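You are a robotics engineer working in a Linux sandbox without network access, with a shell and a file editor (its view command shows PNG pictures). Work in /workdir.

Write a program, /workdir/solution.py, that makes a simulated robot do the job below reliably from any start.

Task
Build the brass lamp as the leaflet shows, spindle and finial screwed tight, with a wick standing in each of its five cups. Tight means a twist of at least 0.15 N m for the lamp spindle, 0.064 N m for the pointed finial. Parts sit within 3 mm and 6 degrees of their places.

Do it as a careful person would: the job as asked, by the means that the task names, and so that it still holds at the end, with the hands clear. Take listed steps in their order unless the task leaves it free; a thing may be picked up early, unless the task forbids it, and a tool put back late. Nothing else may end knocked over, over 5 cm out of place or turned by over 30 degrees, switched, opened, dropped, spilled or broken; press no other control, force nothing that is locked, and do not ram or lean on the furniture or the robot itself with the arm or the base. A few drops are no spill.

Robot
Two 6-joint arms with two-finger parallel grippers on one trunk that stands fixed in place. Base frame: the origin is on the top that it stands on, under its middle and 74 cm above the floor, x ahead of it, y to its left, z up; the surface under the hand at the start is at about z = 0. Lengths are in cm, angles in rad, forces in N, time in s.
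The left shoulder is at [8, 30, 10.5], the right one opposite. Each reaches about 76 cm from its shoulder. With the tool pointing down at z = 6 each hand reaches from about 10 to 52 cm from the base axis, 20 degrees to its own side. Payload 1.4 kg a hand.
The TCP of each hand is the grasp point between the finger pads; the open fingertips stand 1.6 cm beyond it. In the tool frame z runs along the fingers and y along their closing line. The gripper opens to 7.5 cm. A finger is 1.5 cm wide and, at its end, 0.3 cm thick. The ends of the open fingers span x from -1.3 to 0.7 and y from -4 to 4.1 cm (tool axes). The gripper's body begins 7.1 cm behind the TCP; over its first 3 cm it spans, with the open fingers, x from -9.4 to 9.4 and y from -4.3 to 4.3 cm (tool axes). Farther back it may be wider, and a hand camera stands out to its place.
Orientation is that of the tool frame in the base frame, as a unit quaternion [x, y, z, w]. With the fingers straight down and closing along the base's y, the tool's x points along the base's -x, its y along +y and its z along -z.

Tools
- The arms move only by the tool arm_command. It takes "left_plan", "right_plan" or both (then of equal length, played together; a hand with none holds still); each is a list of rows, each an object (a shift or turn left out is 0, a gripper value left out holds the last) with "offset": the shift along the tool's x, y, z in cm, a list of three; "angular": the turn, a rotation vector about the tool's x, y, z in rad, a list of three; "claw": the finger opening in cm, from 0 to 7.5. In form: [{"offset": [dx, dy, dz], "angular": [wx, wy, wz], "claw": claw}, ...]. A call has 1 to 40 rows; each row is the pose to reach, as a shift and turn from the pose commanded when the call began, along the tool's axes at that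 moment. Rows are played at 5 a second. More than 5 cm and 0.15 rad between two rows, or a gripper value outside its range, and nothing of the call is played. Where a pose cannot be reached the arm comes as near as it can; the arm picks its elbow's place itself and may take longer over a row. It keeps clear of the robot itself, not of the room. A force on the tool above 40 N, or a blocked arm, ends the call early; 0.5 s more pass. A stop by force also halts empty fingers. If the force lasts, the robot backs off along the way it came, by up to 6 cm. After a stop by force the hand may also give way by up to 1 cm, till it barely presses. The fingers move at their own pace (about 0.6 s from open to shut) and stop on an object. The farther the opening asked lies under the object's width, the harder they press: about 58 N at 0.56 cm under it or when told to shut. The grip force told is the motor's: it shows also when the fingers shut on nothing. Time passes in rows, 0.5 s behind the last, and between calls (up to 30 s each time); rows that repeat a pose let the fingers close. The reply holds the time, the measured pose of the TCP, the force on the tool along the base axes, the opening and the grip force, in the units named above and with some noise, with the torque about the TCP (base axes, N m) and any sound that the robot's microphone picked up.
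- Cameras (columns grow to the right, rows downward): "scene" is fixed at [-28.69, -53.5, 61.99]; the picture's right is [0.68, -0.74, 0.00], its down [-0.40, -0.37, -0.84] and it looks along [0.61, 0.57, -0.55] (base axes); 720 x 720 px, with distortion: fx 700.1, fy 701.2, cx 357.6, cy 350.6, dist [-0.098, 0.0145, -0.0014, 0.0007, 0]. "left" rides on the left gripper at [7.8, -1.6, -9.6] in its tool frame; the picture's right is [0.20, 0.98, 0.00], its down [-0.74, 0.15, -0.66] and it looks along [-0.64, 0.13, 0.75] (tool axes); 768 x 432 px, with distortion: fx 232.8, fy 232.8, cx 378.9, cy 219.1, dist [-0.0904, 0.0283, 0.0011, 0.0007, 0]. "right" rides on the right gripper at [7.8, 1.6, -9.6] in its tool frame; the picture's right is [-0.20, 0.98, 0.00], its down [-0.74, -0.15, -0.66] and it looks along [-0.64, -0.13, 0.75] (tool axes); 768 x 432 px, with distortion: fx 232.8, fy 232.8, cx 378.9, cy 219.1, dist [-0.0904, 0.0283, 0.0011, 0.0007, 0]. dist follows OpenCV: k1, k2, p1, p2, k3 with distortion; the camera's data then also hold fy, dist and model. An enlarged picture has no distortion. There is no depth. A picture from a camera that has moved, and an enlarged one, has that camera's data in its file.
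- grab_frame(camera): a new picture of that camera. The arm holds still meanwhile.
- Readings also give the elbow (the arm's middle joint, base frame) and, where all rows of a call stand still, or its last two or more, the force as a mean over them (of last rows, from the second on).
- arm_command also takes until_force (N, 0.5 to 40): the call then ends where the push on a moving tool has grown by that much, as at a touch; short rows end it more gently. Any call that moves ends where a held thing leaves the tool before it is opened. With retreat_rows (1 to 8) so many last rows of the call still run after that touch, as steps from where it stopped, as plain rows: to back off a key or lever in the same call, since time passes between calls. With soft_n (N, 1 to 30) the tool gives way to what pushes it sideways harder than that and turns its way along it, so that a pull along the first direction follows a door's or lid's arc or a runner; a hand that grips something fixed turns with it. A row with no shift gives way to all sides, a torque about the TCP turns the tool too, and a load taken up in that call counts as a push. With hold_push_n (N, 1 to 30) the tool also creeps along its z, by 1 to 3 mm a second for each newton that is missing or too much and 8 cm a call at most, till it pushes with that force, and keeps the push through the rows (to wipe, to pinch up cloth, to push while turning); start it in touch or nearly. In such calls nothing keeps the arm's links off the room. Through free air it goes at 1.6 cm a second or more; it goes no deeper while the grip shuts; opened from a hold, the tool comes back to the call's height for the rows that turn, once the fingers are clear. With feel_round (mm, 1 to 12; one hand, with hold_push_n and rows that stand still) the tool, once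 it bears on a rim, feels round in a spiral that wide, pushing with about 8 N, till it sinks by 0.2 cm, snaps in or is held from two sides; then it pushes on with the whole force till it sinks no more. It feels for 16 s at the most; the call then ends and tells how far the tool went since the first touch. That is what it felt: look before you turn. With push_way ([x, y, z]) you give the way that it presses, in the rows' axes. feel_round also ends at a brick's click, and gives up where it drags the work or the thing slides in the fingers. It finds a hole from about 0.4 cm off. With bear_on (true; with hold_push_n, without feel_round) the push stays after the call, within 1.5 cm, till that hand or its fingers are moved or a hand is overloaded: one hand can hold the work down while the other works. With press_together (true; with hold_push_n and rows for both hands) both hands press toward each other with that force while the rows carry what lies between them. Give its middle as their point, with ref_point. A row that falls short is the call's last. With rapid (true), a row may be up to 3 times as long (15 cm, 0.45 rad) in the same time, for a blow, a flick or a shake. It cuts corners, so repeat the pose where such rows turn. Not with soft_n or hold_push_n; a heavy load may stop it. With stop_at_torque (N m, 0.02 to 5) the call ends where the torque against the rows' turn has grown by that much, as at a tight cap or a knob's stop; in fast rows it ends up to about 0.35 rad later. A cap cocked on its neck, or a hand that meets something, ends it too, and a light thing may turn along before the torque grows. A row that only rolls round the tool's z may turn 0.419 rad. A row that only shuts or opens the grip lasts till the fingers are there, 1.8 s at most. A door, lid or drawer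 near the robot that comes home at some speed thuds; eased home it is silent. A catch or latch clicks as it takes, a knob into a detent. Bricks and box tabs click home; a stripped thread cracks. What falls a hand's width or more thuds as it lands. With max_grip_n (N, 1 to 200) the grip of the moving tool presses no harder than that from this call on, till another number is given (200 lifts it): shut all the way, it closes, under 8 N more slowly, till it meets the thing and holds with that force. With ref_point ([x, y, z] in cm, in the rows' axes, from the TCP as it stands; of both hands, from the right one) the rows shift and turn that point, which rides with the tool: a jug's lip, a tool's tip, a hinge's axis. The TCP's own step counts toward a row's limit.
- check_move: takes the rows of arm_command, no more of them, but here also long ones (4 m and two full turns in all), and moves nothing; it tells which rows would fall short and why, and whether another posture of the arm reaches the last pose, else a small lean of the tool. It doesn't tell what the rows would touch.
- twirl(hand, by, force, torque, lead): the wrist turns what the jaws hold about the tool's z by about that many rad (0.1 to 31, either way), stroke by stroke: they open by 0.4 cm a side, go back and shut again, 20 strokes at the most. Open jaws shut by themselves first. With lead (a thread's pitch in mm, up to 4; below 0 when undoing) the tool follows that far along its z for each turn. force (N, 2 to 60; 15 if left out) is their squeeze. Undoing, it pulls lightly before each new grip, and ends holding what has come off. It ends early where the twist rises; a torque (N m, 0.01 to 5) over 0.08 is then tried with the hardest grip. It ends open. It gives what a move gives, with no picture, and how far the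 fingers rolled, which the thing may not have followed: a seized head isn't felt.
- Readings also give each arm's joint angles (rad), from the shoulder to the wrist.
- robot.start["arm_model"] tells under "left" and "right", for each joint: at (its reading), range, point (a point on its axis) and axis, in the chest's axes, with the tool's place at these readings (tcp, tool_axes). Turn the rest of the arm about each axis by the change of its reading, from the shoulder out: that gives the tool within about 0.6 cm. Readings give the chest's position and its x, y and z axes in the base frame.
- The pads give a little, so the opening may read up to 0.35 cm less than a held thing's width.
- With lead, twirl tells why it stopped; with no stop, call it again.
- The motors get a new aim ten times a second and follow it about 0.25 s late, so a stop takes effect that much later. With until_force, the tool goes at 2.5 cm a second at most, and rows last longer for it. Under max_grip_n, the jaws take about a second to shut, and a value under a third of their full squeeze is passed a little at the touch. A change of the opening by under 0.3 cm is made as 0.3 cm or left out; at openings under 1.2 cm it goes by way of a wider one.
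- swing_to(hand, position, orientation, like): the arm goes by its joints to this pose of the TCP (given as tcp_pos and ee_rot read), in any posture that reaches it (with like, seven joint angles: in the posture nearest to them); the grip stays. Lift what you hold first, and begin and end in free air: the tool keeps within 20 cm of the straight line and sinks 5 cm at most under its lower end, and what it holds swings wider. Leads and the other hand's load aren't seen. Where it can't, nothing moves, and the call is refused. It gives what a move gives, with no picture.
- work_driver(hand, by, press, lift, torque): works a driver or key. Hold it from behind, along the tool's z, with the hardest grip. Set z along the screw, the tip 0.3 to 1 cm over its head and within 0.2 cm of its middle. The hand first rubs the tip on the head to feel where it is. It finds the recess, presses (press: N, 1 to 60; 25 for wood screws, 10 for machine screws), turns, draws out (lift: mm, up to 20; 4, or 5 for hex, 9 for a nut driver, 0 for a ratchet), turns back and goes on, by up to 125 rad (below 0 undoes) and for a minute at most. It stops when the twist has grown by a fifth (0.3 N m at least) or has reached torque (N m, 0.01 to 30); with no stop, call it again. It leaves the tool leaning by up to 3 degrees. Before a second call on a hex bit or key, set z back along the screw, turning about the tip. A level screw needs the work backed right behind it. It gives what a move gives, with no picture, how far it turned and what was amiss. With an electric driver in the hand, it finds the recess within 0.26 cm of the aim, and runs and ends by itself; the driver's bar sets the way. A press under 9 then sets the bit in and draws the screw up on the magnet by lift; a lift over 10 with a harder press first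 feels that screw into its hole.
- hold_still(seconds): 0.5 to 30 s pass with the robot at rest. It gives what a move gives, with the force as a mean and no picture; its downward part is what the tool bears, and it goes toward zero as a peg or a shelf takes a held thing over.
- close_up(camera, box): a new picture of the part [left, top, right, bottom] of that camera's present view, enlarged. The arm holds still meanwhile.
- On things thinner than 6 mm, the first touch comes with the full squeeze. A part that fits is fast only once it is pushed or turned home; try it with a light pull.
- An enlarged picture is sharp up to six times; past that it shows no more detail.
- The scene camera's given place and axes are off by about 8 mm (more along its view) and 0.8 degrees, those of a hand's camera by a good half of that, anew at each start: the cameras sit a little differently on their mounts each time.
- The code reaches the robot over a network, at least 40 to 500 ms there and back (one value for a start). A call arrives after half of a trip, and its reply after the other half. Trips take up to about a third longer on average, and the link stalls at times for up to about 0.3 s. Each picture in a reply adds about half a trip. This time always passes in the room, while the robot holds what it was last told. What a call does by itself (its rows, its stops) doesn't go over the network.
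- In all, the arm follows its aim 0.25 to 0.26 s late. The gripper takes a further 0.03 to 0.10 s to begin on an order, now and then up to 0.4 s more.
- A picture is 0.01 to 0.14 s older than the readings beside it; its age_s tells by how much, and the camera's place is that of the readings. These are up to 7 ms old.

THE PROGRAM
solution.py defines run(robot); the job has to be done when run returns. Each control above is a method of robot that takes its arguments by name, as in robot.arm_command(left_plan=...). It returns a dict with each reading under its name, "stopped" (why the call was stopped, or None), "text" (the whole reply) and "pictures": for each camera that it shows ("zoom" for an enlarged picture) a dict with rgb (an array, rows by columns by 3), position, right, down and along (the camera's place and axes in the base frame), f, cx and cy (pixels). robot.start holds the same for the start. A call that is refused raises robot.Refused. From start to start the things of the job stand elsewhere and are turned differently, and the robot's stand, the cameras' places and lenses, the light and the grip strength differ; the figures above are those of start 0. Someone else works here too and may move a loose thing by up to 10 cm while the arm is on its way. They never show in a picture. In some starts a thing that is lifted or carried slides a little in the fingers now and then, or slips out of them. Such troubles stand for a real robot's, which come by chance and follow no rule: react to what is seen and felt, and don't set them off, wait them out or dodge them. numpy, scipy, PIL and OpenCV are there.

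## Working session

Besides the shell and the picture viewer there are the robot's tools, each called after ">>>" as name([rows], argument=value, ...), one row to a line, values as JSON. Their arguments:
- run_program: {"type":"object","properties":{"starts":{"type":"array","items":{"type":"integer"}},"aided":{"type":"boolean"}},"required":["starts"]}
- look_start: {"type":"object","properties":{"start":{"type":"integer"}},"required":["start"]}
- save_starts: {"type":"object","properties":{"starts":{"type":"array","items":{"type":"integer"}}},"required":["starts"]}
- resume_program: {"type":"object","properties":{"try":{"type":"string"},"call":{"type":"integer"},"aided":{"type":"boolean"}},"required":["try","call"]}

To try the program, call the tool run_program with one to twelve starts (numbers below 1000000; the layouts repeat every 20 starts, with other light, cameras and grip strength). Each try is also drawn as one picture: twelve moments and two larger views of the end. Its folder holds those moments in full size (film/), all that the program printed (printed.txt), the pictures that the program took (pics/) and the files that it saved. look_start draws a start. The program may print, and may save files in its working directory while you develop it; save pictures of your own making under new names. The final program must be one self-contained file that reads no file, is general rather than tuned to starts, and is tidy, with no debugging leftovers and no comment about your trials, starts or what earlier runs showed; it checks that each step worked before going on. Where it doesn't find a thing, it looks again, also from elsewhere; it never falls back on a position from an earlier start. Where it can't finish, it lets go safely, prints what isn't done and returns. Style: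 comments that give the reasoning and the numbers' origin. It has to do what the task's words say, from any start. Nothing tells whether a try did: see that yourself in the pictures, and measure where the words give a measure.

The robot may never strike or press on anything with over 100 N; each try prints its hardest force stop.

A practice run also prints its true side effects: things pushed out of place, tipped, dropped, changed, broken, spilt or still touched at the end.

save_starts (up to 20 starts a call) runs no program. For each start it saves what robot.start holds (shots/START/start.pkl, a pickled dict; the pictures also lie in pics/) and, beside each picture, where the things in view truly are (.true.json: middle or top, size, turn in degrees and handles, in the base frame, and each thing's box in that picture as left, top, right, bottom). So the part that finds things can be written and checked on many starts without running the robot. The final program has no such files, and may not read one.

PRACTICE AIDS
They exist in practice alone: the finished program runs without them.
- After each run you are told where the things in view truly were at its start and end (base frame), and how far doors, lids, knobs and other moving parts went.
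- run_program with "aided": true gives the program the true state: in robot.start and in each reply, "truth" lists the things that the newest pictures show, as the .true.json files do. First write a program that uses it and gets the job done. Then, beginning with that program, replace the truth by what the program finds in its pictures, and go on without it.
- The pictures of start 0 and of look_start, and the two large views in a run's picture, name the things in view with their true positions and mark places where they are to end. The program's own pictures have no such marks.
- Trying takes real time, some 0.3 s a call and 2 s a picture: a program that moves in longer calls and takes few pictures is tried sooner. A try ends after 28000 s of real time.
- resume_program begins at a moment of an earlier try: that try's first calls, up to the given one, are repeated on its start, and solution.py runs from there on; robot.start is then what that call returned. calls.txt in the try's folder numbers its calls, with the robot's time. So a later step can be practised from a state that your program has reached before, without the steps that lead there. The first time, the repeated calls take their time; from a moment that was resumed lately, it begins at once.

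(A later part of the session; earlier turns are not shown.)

```bash
cd /workdir; cat src/50_survey.py
```

```text
# --------------------------------------------------------------------------- the table seen from above
CELL = 0.4
TABLE = np.stack(np.meshgrid(np.arange(4, 64, CELL), np.arange(-62, 62, CELL), indexing="ij"), -1)


def redness(logs):
    """0 to 1. The tray scores 0.3 (where it shines) to 0.7 on the RED weights, wood and greys about 0."""
    return np.clip((logs @ np.array(RED) - 0.12) / 0.16, 0, 1)


def brassiness(logs):
    """0 to 1. Green exceeds blue by 0.8 or more in brass and 0.4 in wood, but wood is redder. A
    highlight is as white as cotton, and brighter."""
    r, g, b = np.moveaxis(logs, -1, 0)
    return np.clip(np.maximum((np.maximum(g - b - 0.25, 2.0 * g - r - b) - 0.25) / 0.2, (g - 5.45) / 0.1), 0, 1)


def paleness(logs):
    """0 to 1: cotton and paper have nearly as much blue as red, the tray and the wood 0.6 or less."""
    r, _, b = np.moveaxis(logs, -1, 0)
    return np.clip((b - r + 0.5) / 0.2, 0, 1) * np.clip((b - 3.9) / 0.3, 0, 1)


def from_above(views, z, measure, quantile=0.5):
    """What the views agree that the plane at height z looks like; NaN where none shows it."""
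    points = np.c_[TABLE.reshape(-1, 2), np.full(TABLE[..., 0].size, z)]
    layers = np.full((len(views), len(points)), np.nan)
    for layer, view in zip(layers, views):
        seen = apply(inverse(view.pose), points)
        near = np.flatnonzero(np.linalg.norm(seen, axis=1) < 3.0 * (view.pose[2, 3] - z))  # no grazing looks
        near = near[view.shows(seen[near], view.blinds[:2], 0.3)]
        uv = view.pixels(flatten(seen[near])).round().astype(int)
        layer[near] = measure(np.log(view.smooth[uv[:, 1], uv[:, 0]] + 12))
    count = np.isfinite(layers).sum(0)
    layers.sort(0)
    return layers[(np.maximum(count - 1, 0) * quantile).round().astype(int), np.arange(len(points))].reshape(TABLE.shape[:2])


def best_match(chart, pattern, yaws):
    """The pose at which pattern(x, y), +1 where the chart should be 1 and -1 where 0, agrees best
    with it, and the share of the pattern that does."""
    x, y = np.meshgrid(*[np.arange(-60, 61) * CELL] * 2, indexing="ij")
    best, pose = -np.inf, None
    for yaw in yaws:
        kernel = pattern(x * np.cos(yaw) + y * np.sin(yaw), y * np.cos(yaw) - x * np.sin(yaw)).astype(float)
        score = cv2.filter2D(np.nan_to_num(2 * chart - 1), -1, kernel / np.abs(kernel).sum(), borderType=cv2.BORDER_CONSTANT)
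        if score.max() > best:
            best, pose = score.max(), frame([*TABLE.reshape(-1, 2)[score.argmax()], 0], rot(yaw * UP))
    return pose, best


def off_tray(tray, xy):
    """How far beyond a tray's edge points lie; below 0 on it."""
    return (np.abs((xy - tray.place[:2]) @ tray.pose[:2, :2]) - TRAY_HALF).max(-1)


def tray_pattern(x, y):
    beyond = np.maximum(np.abs(x) - TRAY_HALF[0], np.abs(y) - TRAY_HALF[1])
    return np.where(beyond < 0, 1, -1) * (np.abs(beyond) < 3)


def leaflet_pattern(x, y):
    """The 42 cm wide lower edge of the leaflet: wood before it, paper behind."""
    return np.sign(x) * (np.abs(x) < 1.5) * (np.abs(y) < 21)


def foot_pattern(x, y):
    r = np.hypot(x, y)
    return np.where(r < FOOT.radius, 1, -1) * (r < 1.4 * FOOT.radius)


def trays_only(view):
    """The view with nothing in it but filled red patches, so that no edge but a tray's can be found."""
    red = cv2.morphologyEx((redness(np.log(view.smooth + 12)) > 0.5).astype(np.uint8), cv2.MORPH_OPEN, np.ones((3, 3)))
    plain = copy.copy(view)
    plain.smooth = np.full_like(view.smooth, 100)
    for patch in cv2.findContours(red, cv2.RETR_EXTERNAL, cv2.CHAIN_APPROX_SIMPLE)[0]:
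        if cv2.contourArea(patch) > 1500:
            cv2.fillConvexPoly(plain.smooth, cv2.convexHull(patch), (200, 50, 50))
    return plain


def blobs(chart):
    """Middles and radii of the round patches of a chart."""
    inside = cv2.morphologyEx((np.nan_to_num(chart) > 0.5).astype(np.uint8), cv2.MORPH_CLOSE, np.ones((2, 2)))
    depth = cv2.distanceTransform(inside, cv2.DIST_L2, 5) * CELL
    found = []
    while len(found) < 30 and depth.max() > 0.5:
        place, radius = TABLE.reshape(-1, 2)[depth.argmax()], float(depth.max())
        away = np.linalg.norm(TABLE - place, axis=2)
        found.append((TABLE[(away < radius) & (depth > 0.7 * radius)].mean(0), radius))
        depth[away < 1.25 * radius + 0.6] = 0
    return found


# --------------------------------------------------------------------------- finding the things and the arms' errors
# The first looks are taken blind, so they only draw the hand back toward its own shoulder and keep it
# well over the trays: cm ahead of the arm's base, outward and up, then heading (outward) and tilt.
FIRST_LOOKS = np.array([(27, 0, 15, 0.0, 0.2), (28, 5, 17, -1.2, 0.3), (17, 3, 17, -0.8, 0.42),
                        (14, 0, 14, 0.0, 0.25), (19, 2, 15, 0.6, 0.22), (18, 0, 21, -0.2, 0.55)])


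def ways_up(kind, fallen):
    """The turns from which to start fitting a part."""
    ways = []
    for angle in kind.leans() if fallen else [0.0]:
        yaws = np.arange(0, 360, 24) if 0.1 < angle < 3.0 else np.arange(0, 72, 9) if kind is OIL_DISH else (0,)
        ways += [rot(np.radians(yaw) * UP) @ rot([0, angle, 0]) for yaw in yaws]
    return ways


class Survey(Bench):
    def floor_at(self, xy):
        return np.array([*xy, TRAY_FLOOR if any(off_tray(tray, xy) < 0 for tray in self.trays) else 0.0])

    def refresh(self, views):
        """Gives the views the poses and blinds that follow from what is known now."""
        things = self.loose + (self.lamp() if self.foot is not None else [])
        for view in views:
            view.tool = view.arm.true_pose(view.q)
            view.pose = view.tool @ view.arm.mount()
            view.blinds = view.blinds[:2] + [(t.shape, inverse(view.pose) @ t.pose) for t in things]

    def calibrate(self, views, groups, reaches, own_fingers=True):
        """Fits the arms' errors and the places of things together, such that all outlines agree with
        all views. The things of a group move as one. The known sizes and the level table fix the
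        scale and the horizon; the fingers' outlines tell the camera's mount from the wrist's errors."""
        arms = [arm for arm in (self.left, self.right) if any(view.arm is arm for view in views)]
        size = len(Arm.SPREAD)
        self.refresh(views)
        sags = [view.arm.sag(view.q) for view in views]
        pairs = [(v, g, t) for v, view in enumerate(views) for g, group in enumerate(groups) for t in group
                 if norm(t.place - view.pose[:3, 3]) < 0.25 * view.f[0] * min(t.shape.bound, 1.2) ** 0.5
                 and len(outline(t.shape, inverse(view.pose) @ t.pose, view, 40)[0])]
        gripping = [view for view in views if own_fingers and view.gap > 2.4]
        sights = [(views[v], t.shape) for v, _, t in pairs] + [(bare(view), Shape(fingers(view.gap)[:3] + fingers(view.gap)[5:8], DARK)) for view in gripping]

        def moves(x):
            return [shifted(turned(np.eye(4), m[2] * UP, group[0].place), [m[0], m[1], 0])
                    for m, group in zip(x[size * len(arms):].reshape(-1, 3), groups)]

        def poses(x):
            errors = {arm: x[k * size:(k + 1) * size] for k, arm in enumerate(arms)}
            mounts = {arm: arm.mount(errors[arm]) for arm in arms}
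            cameras = [inverse(view.arm.true_pose(view.q, errors[view.arm], sag) @ mounts[view.arm]) for view, sag in zip(views, sags)]
            moved = moves(x)
            return [cameras[v] @ moved[g] @ t.pose for v, g, t in pairs] + [inverse(mounts[view.arm]) for view in gripping]
        rest = np.zeros(3 * len(groups))
        fit = Fit(sights, poses, np.r_[np.zeros(size * len(arms)), rest], np.r_[np.tile(Arm.SPREAD, len(arms)), np.tile([3.0, 3.0, 0.2], len(groups))],
                  reaches, x=np.r_[np.ravel([arm.errors for arm in arms]), rest], count=100)
        for k, arm in enumerate(arms):
            arm.errors = fit.x[k * size:(k + 1) * size]
        for group, move in zip(groups, moves(fit.x)):
            for thing in group:
                thing.pose = move @ thing.pose
        self.refresh(views)
        return fit

    def find_tray(self, views):
        pose, agreement = best_match(from_above(views, TRAY_RIM, redness), tray_pattern, np.radians(np.arange(-90, 90, 4)))
        if agreement < 0.25:
            raise Trouble("no tray is seen under the %s hand" % views[0].arm.side)
        tray = Thing(TRAY, pose)
        self.calibrate([trays_only(view) for view in views], [[tray]], (50, 35, 25, 15, 10, 6), own_fingers=False)
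        self.refresh(views)
        self.trays.append(tray)

    def find_foot(self, views):
        chart = from_above(views, 0.6, brassiness)
        for tray in self.trays:
            chart[off_tray(tray, TABLE) < 0] = 0
        chart[np.abs(TABLE[..., 1]) > 45] = 0  # both arms must reach it
        self.foot, agreement = best_match(chart, foot_pattern, [0.0])
        if agreement < 0.4:
            raise Trouble("the lamp's foot is not seen")

    def find_leaflet(self, views):
        chart = from_above(views, 0.0, paleness)
        chart[TABLE[..., 0] < min(tray.place[0] for tray in self.trays)] = 0
        self.leaflet, agreement = best_match(chart, leaflet_pattern, np.radians(np.arange(-24, 25, 1.5)))
        if agreement < 0.4:
            raise Trouble("the leaflet is not seen")

    def fit_part(self, views, kind, place, starts, give=0.0):
        """The best pose for a part that rests near a place, turned about as one of starts says, and the
        share of its outlines that the views bear out. give: 1 if it may lean on something."""
        middle = place + kind.centre
        views = [v for v in views if v.shows(apply(inverse(v.pose), [middle]), v.blinds[:2])[0]]
        views = [v.trusting() for v in sorted(views, key=lambda v: norm(v.pose[:3, 3] - middle) / v.f[0])[:5]]
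        cameras, best = [inverse(v.pose) for v in views], (0.0, None)
        scale = max([v.f[0] / norm(v.pose[:3, 3] - middle) for v in views] + [0]) / 10
        for axes in starts if views else []:
            def pose(x):
                return kind.resting(place + x[:3], rot(x[3:]) @ axes)

            def poses(x):
                T = pose(x)
                return [C @ T for C in cameras]
            fit = Fit([(v, kind) for v in views], poses, np.zeros(6), np.array([1, 1, 0.15 * give, 0.1 * give, 0.1 * give, 0.25]) + 1e-4,
                      [max(int(reach * scale), 3) for reach in (8, 6, 4, 3, 2, 2)], count=60)
            if fit.share > best[0] + 0.02:
                best = fit.share, pose(fit.x)
            if best[0] > 0.85:
                break
        return best

    def find_parts(self, views, kinds, fallen=False):
        """Things of the given kinds, each at the patch that fits it best: upright on the trays or,
        if they may have fallen, anywhere and any way up."""
        free = np.min([off_tray(tray, TABLE) for tray in self.trays], 0) < (np.inf if fallen else 0)
        free &= ((TABLE - self.leaflet[:2, 3]) @ self.leaflet[:2, 0] < -0.5) & (np.abs(TABLE[..., 1]) < 54)  # the table ends at 57
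        for thing in self.loose + self.lamp()[:1]:
            free &= np.linalg.norm(TABLE - thing.middle[:2], axis=2) > 0.9 * min(thing.shape.radius, FOOT.radius)
        spots = [(xy, radius, tint) for measure, z, tint in ((brassiness, 1.0, BRASS), (paleness, 0.9 if fallen else 1.3, COTTON))
                 for xy, radius in blobs(from_above(views, z, measure, 0.35) * free)]
        tried = {(kind, k): self.fit_part(views, kind, self.floor_at(xy), ways_up(kind, fallen), float(fallen))
                 for kind in set(kinds) for k, (xy, radius, tint) in enumerate(spots)
                 if np.allclose(kind.tint, tint) and -1.0 < min(kind.radius, 4.8) - radius < (2.2 if fallen else 1.7)}
        scores = np.array([[tried.get((kind, k), (0.0,))[0] for k in range(len(spots))] for kind in kinds]).reshape(len(kinds), -1)
        self.note("spots", [(xy.round(1).tolist(), round(r, 1)) for xy, r, _ in spots], scores if fallen else "")
        found = [Thing(kinds[i], tried[kinds[i], k][1]) for i, k in zip(*linear_sum_assignment(-scores)) if scores[i, k] > 0.45]
        return [t for t in found if norm(t.middle[:2] - self.foot[:2, 3]) > FOOT.radius + 0.6]  # the foot's rim can pass for a part

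    def adjust(self, views, reaches):
        lamp = self.lamp()
        fit = self.calibrate(views, [lamp] + [[t] for t in self.trays + self.loose], reaches)
        self.foot = lamp[0].pose
        self.refresh(views)
        return fit

    def first_looks(self, arm, looks=FIRST_LOOKS):
        views = []
        for ahead, out, z, heading, tilt in looks:
            q = arm.joints_for(frame(arm.base + [ahead, out * arm.sign, z], tool_axes(heading * arm.sign, tilt)))
            if arm.spare(q) > 0 and self.follow(arm, [arm.meant, q]):
                views.append(self.look(arm))
        return views

    def varied_looks(self, arm, targets, earlier):
        """For each target a whole and an enlarged picture, from the pose that is most unlike all earlier ones."""
        views = []
        for points in targets:
            def wish(T):
                others = [v.tool for v in earlier + views] or [arm.home]
                return min(norm(T[:3, 3] - U[:3, 3]) / 15 + norm(T[:3, :3] - U[:3, :3]) for U in others)
            if self.attempt(self.go_to_first, arm, self.viewpoints(arm, points, (8, 26), (10, 26), wish, tilts=(0.1, 0.85))):
                views += [self.look(arm), self.look(arm, points, 2.0)]
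        return views

    def find_furnishings(self):
        """Finds the trays, the foot and the leaflet, with more looks from elsewhere if need be. Gives each hand's views."""
        first = [[], []]
        for again in range(3):
            for own, arm in zip(first, (self.left, self.right)):
                own += self.first_looks(arm, FIRST_LOOKS + again * self.chance.uniform(0, 1, (6, 5)) * [1, 1, 1.5, 0.15, 0.03])
            self.trays = []
            if all(self.attempt(self.find_tray, own) for own in first) \
                    and all(self.attempt(find, first[0] + first[1]) for find in (self.find_foot, self.find_leaflet)):
                return first
        raise Trouble("the trays, the lamp's foot and the leaflet are not all seen")

    def survey(self):
        arms, first = (self.left, self.right), self.find_furnishings()
        views = first[0] + first[1]
        self.adjust(views, (14, 10, 6, 4, 3))
        self.find_leaflet(views)
        self.loose = self.find_parts(views, ALL_PARTS)
        self.adjust(views, (4, 3))
        for arm, tray, own in zip(arms, self.trays, first):
            self.jaws(arm, 3.5)
            lamp = box_points(self.foot[:3, 3], 4.5, 0, 5)
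            quarters = [box_points(apply(tray.pose, [x, y, 0]), 4.0, 0.4, 2.5) for x in (-5, 5) for y in (-7, 7)]
            views += self.varied_looks(arm, quarters + [lamp] * 4, own)
            self.attempt(self.park, arm)
        self.adjust(views, (12, 8, 5, 4))
        self.loose = []
        self.refresh(views)
        self.loose = self.find_parts(views, ALL_PARTS)
        self.adjust(views, (5, 4, 3))

    def missing(self):
        kinds = list(ALL_PARTS)
        for thing in self.loose + self.built + [arm.held for arm in (self.left, self.right) if arm.held]:
            kinds.remove(thing.shape)
        return kinds

    def arms_for(self, point):
        """Both arms, the one whose base is nearer first."""
        return sorted((self.left, self.right), key=lambda arm: norm(arm.base[:2] - point[:2]))

    def look_round(self, centre):
        """Looks at the table round a point from three sides, forgets what is gone and notes what has come."""
        views = []
        for arm in self.arms_for(centre):
            if len(views) < 4:
                self.jaws(arm, 3.5, 200)
                views += self.varied_looks(arm, [box_points(self.floor_at(centre[:2]), 5.5, 0, 2)] * 3, [])
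        self.refresh(views)
        for thing in list(self.loose):
            if norm(thing.place[:2] - centre[:2]) < 14 and sum(v.shows(apply(inverse(v.pose), [thing.middle]), v.blinds[:2])[0] for v in views) >= 3:
                xy = apply(thing.pose, thing.shape.centre)[:2]
                support, pose = self.fit_part(views, thing.shape, self.floor_at(xy), [thing.pose[:3, :3]], float(lean(thing.pose) > 1))
                self.note("round", thing.shape.name, support)
                if support < 0.45:
                    self.loose.remove(thing)
                elif norm(pose[:2, 3] - thing.place[:2]) > 0.3:
                    thing.pose = pose
        self.refresh(views)
        if views and self.missing():
            found = self.find_parts(views, self.missing(), True)
            for t in found:
                self.note("FOUND", t.shape.name, t.middle, lean(t.pose))
            self.loose += found
            self.refresh(views)
            self.shown(views, found)

    def search(self, hint=None):
        """Looks for all that is missing, beginning at hint, or else with the trays."""
        spots = [apply(tray.pose, [x, y, 0])[:2] for x in (-6, 6) for y in (-8, 8) for tray in self.trays]
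        if hint is not None:
            rings = [hint[:2] + r * flat(a)[:2] for r, count in ((0, 1), (10, 5), (22, 9)) for a in np.arange(count) * 2 * np.pi / count]
            spots = [xy for xy in rings if xy[0] > 8 and (xy - self.leaflet[:2, 3]) @ self.leaflet[:2, 0] < 0] + spots
        for xy in spots:
            if not self.missing():
                break
            self.note("search", xy, [k.name for k in self.missing()])
            self.look_round(xy)


def bare(view):
    plain = copy.copy(view)
    plain.blinds = []
    return plain
```

```bash
cd /workdir; cat src/60_work.py src/65_lamp.py
```

```text
# --------------------------------------------------------------------------- taking and putting down
def pinch_pose(point, lowest, heading, tilt):
    """The tool's pose that has a point between the pads, raised if need be to keep the fingertips over lowest."""
    axes = tool_axes(heading, tilt)
    T = frame(point - axes @ PAD, axes)
    return shifted(T, max(lowest - apply(T, FINGERTIP)[:, 2].min(), 0.0) * UP)


def grip_pose(kind, place, heading, tilt):
    """The tool's pose for a part that stands at a place."""
    return pinch_pose(place, place[2] + kind.tip, heading, tilt)


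def taking(thing, heading, tilt):
    """The tool's pose for a part that stands or has fallen over."""
    if thing.upright:
        return grip_pose(thing.shape, thing.place, heading, tilt)
    return pinch_pose(apply(thing.pose, thing.shape.waist * UP), thing.points[:, 2].min() + 0.2, heading, tilt)


def width_of(thing):
    return thing.shape.width if thing.upright else 2 * thing.shape.radius


def carrying(hold, place, heading, slant=0.0):
    """The tool's pose that has a part, posed at hold in the tool's frame, at a place: upright, or leaning by slant."""
    axis = hold[:3, 2]
    axes = tool_axes(heading, np.arctan2(-axis[0], -axis[2]))
    axes = rot(np.cross(axes @ axis, UP)) @ axes @ rot([0, -slant, 0])
    return frame(place - axes @ hold[:3, 3], axes)


def slid(held, x):
    """A held thing's pose, shifted by x[:3], turned by x[3:6] about the pads and by x[6] about its own axis."""
    return shifted(turned(held.pose, x[3:6], PAD), x[:3]) @ frame(R=rot(x[6] * UP))


HOVER = 5.0  # over the tallest loose part, the spindle
CLEAR = 0.45  # share of an outline with an edge by it that counts as seen; chance gives up to 0.35
TILTS = np.radians(np.arange(-30, 47, 4))  # at the table the hand's body sets one limit, its camera the other


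class Gone(Trouble):
    """A thing is not where it was."""

    def __init__(self, thing):
        super().__init__("the %s is not where it should be" % thing.shape.name)
        self.thing = thing


class LampGone(Trouble):
    """The lamp is not where it was."""


class Hands(Survey):
    def own_space(self, arm, gap, without=None, loaded=False):
        """The room without the other arm, which gives way when the time comes."""
        space = self.space(arm, gap, without, loaded)
        space.other = space.other[:1]
        return space

    def stance(self, arm, kind, hold, place, enough=0.5, slants=(0.0,)):
        """The heading nearest the arm's own direction, and the first of the slants, at which it can bring
        a held part down over a place; None if there is none."""
        space = self.own_space(arm, kind.width + 1.0)
        for slant, turn in itertools.product(slants, sorted(np.arange(-1.5, 1.51, 0.15), key=lambda turn: abs(turn - self.whim))):
            if space.least([carrying(hold, place + z * UP, arm.bearing(place) + turn, slant) for z in (0.6, 2.0, 4.0)]) > enough:
                return arm.bearing(place) + turn, slant
        return None

    def tilts_for(self, arm, kind, goal):
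        """The tilts of the hand at which it can bring a part that it took upright to goal. The part may
        swing a little in the fingers, so the tilts next to them have to do as well."""
        tilts = np.radians(np.arange(14, 51, 4))
        good = [self.stance(arm, kind, inverse(grip_pose(kind, np.zeros(3), 0.0, tilt)), goal) is not None for tilt in tilts]
        return [tilts[k] for k in range(1, len(tilts) - 1) if all(good[k - 1:k + 2])]

    def grasps(self, arm, thing, tilts, opening, worth):
        """Poses to take a thing from, the best first by their room and by worth(pose)."""
        space, axis, found = self.own_space(arm, opening, thing), thing.pose[:3, 2], []
        if abs(axis[2]) > 0.95:
            headings = arm.bearing(thing.place) + np.radians(np.arange(-132, 133, 12))
        else:  # the fingers have to close across its axis
            headings = np.arctan2(axis[1], axis[0]) + np.array([0, np.pi])
        for heading, tilt in itertools.product(headings, tilts):
            G = taking(thing, heading, tilt)
            # The fingertips have to go near the floor, so the test is made with them a little higher.
            room = space.least([shifted(G, z * UP) for z in (0.6, HOVER)])
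            if room > 0.55:
                found.append((3 * min(room, 0.85) - 0.3 * abs(wrap(heading - arm.bearing(thing.place) - self.whim)) + worth(G), G))
        return [G for _, G in sorted(found, key=lambda pair: -pair[0])]

    def look_at(self, arm, thing, points, margin):
        view = self.look(arm, points[::4], margin).trusting()
        view.blinds += [(t.shape, inverse(view.pose) @ t.pose) for t in self.loose + self.lamp() if t is not thing]
        return view

    def check_round(self, arm):
        """Makes sure that the loose things near the hand still stand where they did."""
        view = self.look(arm)
        self.refresh([view])
        for thing in self.loose:
            if norm(thing.place - view.pose[:3, 3]) < 25:
                fit = Fit([(view, thing.shape)], lambda x: [inverse(view.pose) @ shifted(thing.pose, x)], np.zeros(3), [0.3, 0.3, 0.15], (6, 4, 3), count=60)
                self.note("near", thing.shape.name, fit.points[0], fit.support[0])
                if fit.points[0] >= 25 and fit.support[0] < 0.2:
                    raise Gone(thing)

    def check_place(self, arm, thing):
        """Measures a loose thing afresh from where the hand is."""
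        view = self.look_at(arm, thing, thing.points, 0.8)
        before = inverse(view.pose) @ thing.pose
        start = (view.pose @ best_shift(view, thing.shape, before, 0.5 / norm(before[:3, 3]))[0])[:3, 3] - thing.place

        def pose(x):
            return shifted(turned(thing.pose, x[3] * UP, apply(thing.pose, thing.shape.centre)), x[:3])
        fit = Fit([(view, thing.shape)], lambda x: [inverse(view.pose) @ pose(x)], np.zeros(4), [0.3, 0.3, 0.1, 0.1], NARROW[1:], x=np.r_[start, 0])
        self.note("place", thing.shape.name, fit.x, fit.support, fit.points)
        if fit.share < CLEAR:
            raise Gone(thing)
        thing.pose = pose(fit.x)

    def check_hold(self, arm):
        """Measures how the part lies between the fingers, which leave it free to slide along the pads
        and to swing about the closing line, and little else. Tells by how much that has changed."""
        held = arm.held
        if self.lost(arm):
            raise Trouble("the %s is not between the fingers" % held.shape.name)
        view = self.look_at(arm, held, apply(arm.pose, held.points), 0.9)
        starts = [(NARROW, 0, 0, 0), (WIDE, 0, 0, 0)] + [(WIDE, *start) for start in ((0.4, 0.4, 0), (0, 0, 0.25), (0, 0, -0.25), (-0.4, 0.4, 0), (0.4, -0.4, 0), (0.8, 0.8, 0))]
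        fit = best_fit(Fit([(view, held.shape)], lambda x: [inverse(arm.mount()) @ slid(held, x)], np.zeros(7),
                           [0.3, 0.1, 0.3, 0.025, 0.1, 0.025, 0.1], reaches, x=[across, 0, along, 0, swing, 0, 0])
                       for reaches, across, along, swing in starts)
        self.note("hold", held.shape.name, fit.x, fit.support, fit.points, arm.gap)
        self.drawn([(view, held.shape)], [inverse(arm.mount()) @ slid(held, fit.x)])
        if fit.share < CLEAR:
            if len(outline(held.shape, inverse(arm.mount()) @ held.pose, view)[0]) < 35:
                return 0.0  # the lamp hides it from this camera
            raise Trouble("the %s does not lie in the fingers as it should" % held.shape.name)
        held.pose = slid(held, fit.x)
        return norm(fit.x[:3]) + 2 * abs(fit.x[4])

    @staticmethod
    def lost(arm):
        return arm.gap < 0.5 * arm.held.shape.width

    def hover(self, arm, poses):
        """Goes over the first of the poses that there is a way to."""
        for T in itertools.islice(poses, 6):
            try:
                self.travel(arm, shifted(T, HOVER * UP))
            except Stopped:
                raise
            except Trouble:
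                continue
            if self.in_reach(arm, self.postures(arm, spaced([arm.goal, T], 10.0))):
                return T
        raise Trouble("the %s arm finds no way down" % arm.side)

    def pick(self, arm, thing, grasps, opening):
        kind = thing.shape
        self.jaws(arm, opening, 200)
        G = self.hover(arm, grasps)
        heading, tilt = heading_of(G), tilt_of(G)
        self.note("grasp", kind.name, np.degrees([heading, tilt]))
        self.check_round(arm)
        for height in (1.2, 0.15):
            self.check_place(arm, thing)
            G = taking(thing, heading, tilt)
            self.correct(arm, shifted(G, height * UP))
        self.trim(arm, PAD, apply(G, PAD), 0.1)
        # The closing fingers centre the part and set its axis square to their closing line.
        hold = inverse(arm.pose) @ thing.pose
        hold = turned(hold, np.cross(hold[:3, 2], hold[:3, 2] * [1, 0, 1]), PAD)
        hold[1, 3] = 0.0
        self.jaws(arm, 0.0, kind.squeeze)
        self.loose.remove(thing)
        arm.held = Thing(kind, hold)
        self.move(arm, shifted(G, HOVER * UP), speed=6.0)
        self.check_hold(arm)

    def let_go(self, arm, wider=1.6):
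        self.jaws(arm, min(max(arm.gap, arm.held.shape.width) + wider, 7.5))
        arm.held, arm.bias = None, np.zeros(6)

    def retreat(self, arm):
        """Takes a hand some way off whatever it is near: back, up, or both, as there is the most room."""
        space, start, back = self.space(arm), arm.goal, -flat(heading_of(arm.goal))

        def room(way):
            return sum(min(space.least([shifted(start, shift)]), 2.0) for shift in (way[0], (way[0] + way[1]) / 2, way[1]))
        self.withdraw(arm, *max([(1.2 * UP, 1.5 * UP + 4.5 * back), (2.0 * UP, 4.5 * UP), (2.0 * UP, 4.0 * UP + 3.0 * back),
                                 (2.0 * back, 4.5 * back + UP)], key=room))

    def open_spots(self, arm, kind, near):
        """Level places with room round them for a part, the best first."""
        def room(xy):
            return min([norm(xy - t.middle[:2]) - t.shape.bound for t in self.loose] + [norm(xy - self.foot[:2, 3]) - 9.0]
                       + [abs(off_tray(tray, xy) + 0.4) + 1.0 for tray in self.trays]  # a rim is low
                       + [(self.leaflet[:2, 3] - xy) @ self.leaflet[:2, 0] - 5.0, xy[0] - 10.0, 48.0 - abs(xy[1])]) - kind.bound
        grid = [arm.base[:2] + r * flat(a)[:2] for r in np.arange(20, 42, 1.2) for a in np.arange(-1.3, 1.31, 0.04)]
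        spots = []
        for xy in sorted((xy for xy in grid if room(xy) > 0.5), key=lambda xy: 0.06 * norm(xy - near[:2]) - min(room(xy), 3.5)):
            if all(norm(xy - better) > 3.0 for better in spots):
                spots.append(xy)
        return [self.floor_at(xy) for xy in spots]

    def set_down(self, arm, near):
        """Sets the held part on an open spot, as near to upright as the hand can turn it."""
        held, space = arm.held, self.own_space(arm, arm.gap + 1.0)
        spots = self.open_spots(arm, held.shape, near)[:30]

        def poses():
            for tilt in sorted(TILTS, key=lambda tilt: lean(frame(R=tool_axes(0.0, tilt)) @ held.pose)):
                for turn, spot in itertools.product((0.0, 0.5, -0.5), spots):
                    T = held.shape.resting(spot + 0.15 * UP, tool_axes(arm.bearing(spot) + turn, tilt) @ held.pose[:3, :3]) @ inverse(held.pose)
                    T = shifted(T, max(spot[2] + 0.2 - apply(T, FINGERTIP)[:, 2].min(), 0.0) * UP)
                    if space.least([shifted(T, z * UP) for z in (0.6, HOVER)]) > 0.55:
                        yield T
                        break
        T = self.hover(arm, poses())
        self.note("DOWN", held.shape.name, T[:3, 3], np.degrees(tilt_of(T)), lean(T @ held.pose))
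        if self.lost(arm):
            raise Trouble("the %s is not between the fingers" % held.shape.name)
        self.correct(arm, shifted(T, 0.8 * UP))
        self.correct(arm, T)
        self.let_go(arm, 1.2)
        self.withdraw(arm, HOVER * UP)
        self.search(T[:3, 3])

    def rearrange(self, thing, near, neighbours=2):
        """Moves a part that has fallen over or is hemmed in to an open spot, turning it toward upright
        on the way. If the fingers cannot get at it, a neighbour is moved instead."""
        def worth(G):
            hold = inverse(G) @ thing.pose
            return -0.1 * min(lean(frame(R=tool_axes(0.0, tilt)) @ hold) for tilt in TILTS[2:])
        opening = width_of(thing) + 1.0
        for arm in self.arms_for(thing.place) if opening < 7.5 else ():
            grasps = self.grasps(arm, thing, TILTS, opening, worth)
            if grasps:
                self.note("REARRANGE", thing.shape.name, thing.middle, lean(thing.pose))
                self.pick(arm, thing, grasps, opening)
                return self.set_down(arm, near)
        others = [t for t in self.loose if t is not thing and norm(t.middle - thing.middle) < 12]
        if not neighbours or not others:
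            raise Trouble("there is no way to take the %s" % thing.shape.name)
        other = min(others, key=lambda t: norm(t.middle - thing.middle) - t.shape.bound)
        return self.rearrange(other, 3 * other.place - 2 * thing.place, neighbours - 1)


# --------------------------------------------------------------------------- measuring at the lamp
class Eyes(Hands):
    def watch(self, worker, poses):
        """Puts the other hand where it leaves the worker room for these poses and its camera sees the
        top of the lamp across the worker's line of sight in the last of them."""
        arm, top = self.other(worker), self.foot[:3, 3] + ROD_TOP * UP
        heading, hand = heading_of(poses[-1]), hand_balls(worker, 5.0)[::2]
        room = np.vstack([np.vstack([moved_balls(T, hand), link_balls(worker, q)])
                          for T, q in ((T, worker.joints_for(T)) for T in poses) if q is not None])

        def across(T):
            way = (top - (T @ arm.mount())[:3, 3]) * [1, 1, 0]
            return abs(np.cross(flat(heading), way)[2]) / norm(way)
        if arm.watching and across(arm.goal) > 0.6 and ball_gap(self.space(worker).other, room) > 4.5:
            return
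        self.note("watch")
        self.jaws(arm, 7.5, 200)
        self.go_to_first(arm, self.viewpoints(arm, box_points(top, 4.0, -3, 4), (20, 38), (ROD_TOP + 1.5, ROD_TOP + 7),
                                              lambda T: across(T) - norm(T[:3, 3] - top) / 50, room))
        arm.watching = True

    def fit_lamp(self, views, marks, part, pose, spread, yaws=(0.0,)):
        """Fits the lamp's place and turn, by some of its things (marks), together with one part.
        pose(x, lamp) is that part's pose for parameters x of the given spread. Gives x, the lamp's
        pose as the first view has it, and the support of the part and of the marks in each view."""
        size, shapes = len(spread), [part] + [t.shape for t in marks]
        sights = [(view, shape) for view in views for shape in shapes]
        local = [inverse(self.foot) @ t.pose for t in marks]
        whole = [(t.shape, inverse(self.foot) @ t.pose) for t in self.lamp()]

        def lamp(x):
            return shifted(self.foot, x[size:size + 3]) @ frame(R=rot(x[size + 3] * UP))

        def poses(x):
            # The two arms' own measures of the room differ by a millimetre or two.
            cameras = [inverse(shifted(view.pose, k * x[-3:])) for k, view in enumerate(views)]
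            return [C @ T for C in cameras for T in [pose(x[:size], lamp(x))] + [lamp(x) @ L for L in local]]

        def blinds(x, k):
            first, now = k - k % len(shapes), poses(x)
            foot = now[first + 1] @ inverse(local[0])
            return [(part, now[first])] + [(shape, foot @ L) for shape, L in whole]
        fit = best_fit(Fit(sights, poses, np.r_[np.zeros(size + 3), yaw, np.zeros(3)], np.r_[spread, [0.2] * 3, 0.1, [0.2] * 3], reaches, blinds=blinds)
                       for yaw in yaws for reaches in (NARROW, WIDE))
        self.note("lamp", part.name, fit.x, fit.support, fit.points)
        self.drawn(sights, poses(fit.x))
        good, count = (fit.support * fit.points).reshape(len(views), -1), fit.points.reshape(len(views), -1)
        return fit.x[:size], lamp(fit.x), good[:, 0] / np.maximum(count[:, 0], 15), good[:, 1:].sum(1) / np.maximum(count[:, 1:].sum(1), 15)

    def follow_lamp(self, pose):
        self.foot = shifted(pose, -pose[2, 3] * UP)

    def aim(self, arm, target, marks):
        """Measures, with both cameras, the held part's hold and where a point of the lamp (given in the
        foot's frame) lies in this arm's own measure."""
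        held = arm.held
        if self.lost(arm):
            raise Trouble("the %s is not between the fingers" % held.shape.name)
        points = np.vstack([apply(arm.pose, held.points[::4]), box_points(apply(self.foot, target), 0.8, -2.5, 0)]
                           + [t.points[::4] for t in marks if t.shape is OIL_DISH])
        views = [self.look(a, points, 0.4).trusting() for a in (arm, self.other(arm))]
        for again in (False, True):
            x, lamp, own, seen = self.fit_lamp(views, marks, held.shape, lambda x, _: arm.pose @ slid(held, x), [0.15, 0.04, 0.15, 0.015, 0.05, 0.015, 0.1])
            if own[0] > CLEAR + 0.1 or again:
                break
            self.check_hold(arm)  # it may have slid
        if seen.max() < CLEAR:
            raise LampGone("the lamp is not where it was")
        held.pose = slid(held, x)
        self.follow_lamp(lamp)
        return apply(lamp, target)

    def inspect(self, arms, part, above=0.0, turned_by=(0.0,)):
        """Where a part of the lamp is, in the first arm's measure, how far that is off its place (cm) and
        how far it leans (degrees); None if it is not seen there. above: how much higher it is expected."""
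        lamp = self.lamp()
        own = lamp[2 + self.built.index(part)]
        marks = [t for t in lamp if t is not own and t.shape is not WICK and t.points[:, 2].max() > own.place[2] - 3.0]
        whole_dish = part.shape is WICK or len(turned_by) > 1
        points = np.vstack([own.points[::4], own.points[::4] + above * UP, box_points(own.place, 1.5, -2.0, 0)]
                           + [t.points[::4] for t in marks if t.shape is OIL_DISH and whole_dish])
        views = [self.look(arm, points, 0.6).trusting() for arm in arms]

        def pose(x, lamp):
            return lamp @ shifted(part.pose, above * UP) @ nudge(np.r_[x, 0])
        x, lamp, seen, _ = self.fit_lamp(views, marks, part.shape, pose, [0.15, 0.15, 0.3, 0.04, 0.04], turned_by)
        if seen.max() < CLEAR:
            return None
        self.follow_lamp(lamp)
        return pose(x, lamp)[:3, 3], x[:3] + above * UP, float(np.degrees(norm(x[3:])))

    def view_lamp(self, arm, part):
        """Takes a hand to a new place from which it sees a part of the lamp."""
        place, before = apply(self.foot, part.place), arm.goal[:3, 3]
        self.jaws(arm, 7.5, 200)
        self.go_to_first(arm, self.viewpoints(arm, box_points(place, 3.5, -1.5, 4), (15, 26), (max(place[2], 7) + 1, max(place[2], 7) + 7),
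                                              lambda T: min(norm(T[:3, 3] - before), 10) - norm(T[:3, 3] - place) / 3))

    def find_lamp(self):
        """Finds the lamp anew. It may be anywhere near, so both hands look from their own sides."""
        views = []
        for arm in (self.left, self.right):
            self.park(arm)
            self.jaws(arm, 3.5, 200)
            views += self.first_looks(arm, FIRST_LOOKS[2:4])
        self.refresh(views)
        self.find_foot(views)
        lamp = self.lamp()
        for view in views:
            view.blinds = view.blinds[:2]

        def pose(x):
            return shifted(self.foot, [x[0], x[1], 0]) @ frame(R=rot(x[2] * UP))
        fit = best_fit(Fit([(view, t.shape) for view in views for t in lamp],
                           lambda x: [inverse(view.pose) @ pose(x) @ inverse(self.foot) @ t.pose for view in views for t in lamp],
                           [0, 0, yaw], [1.0, 1.0, 0.2], (10, 6, 4, 3), count=60) for yaw in np.radians([0, 18, 36, 54]))
        self.foot = pose(fit.x)
        self.note("LAMP", self.foot[:3, 3], fit.share)
```

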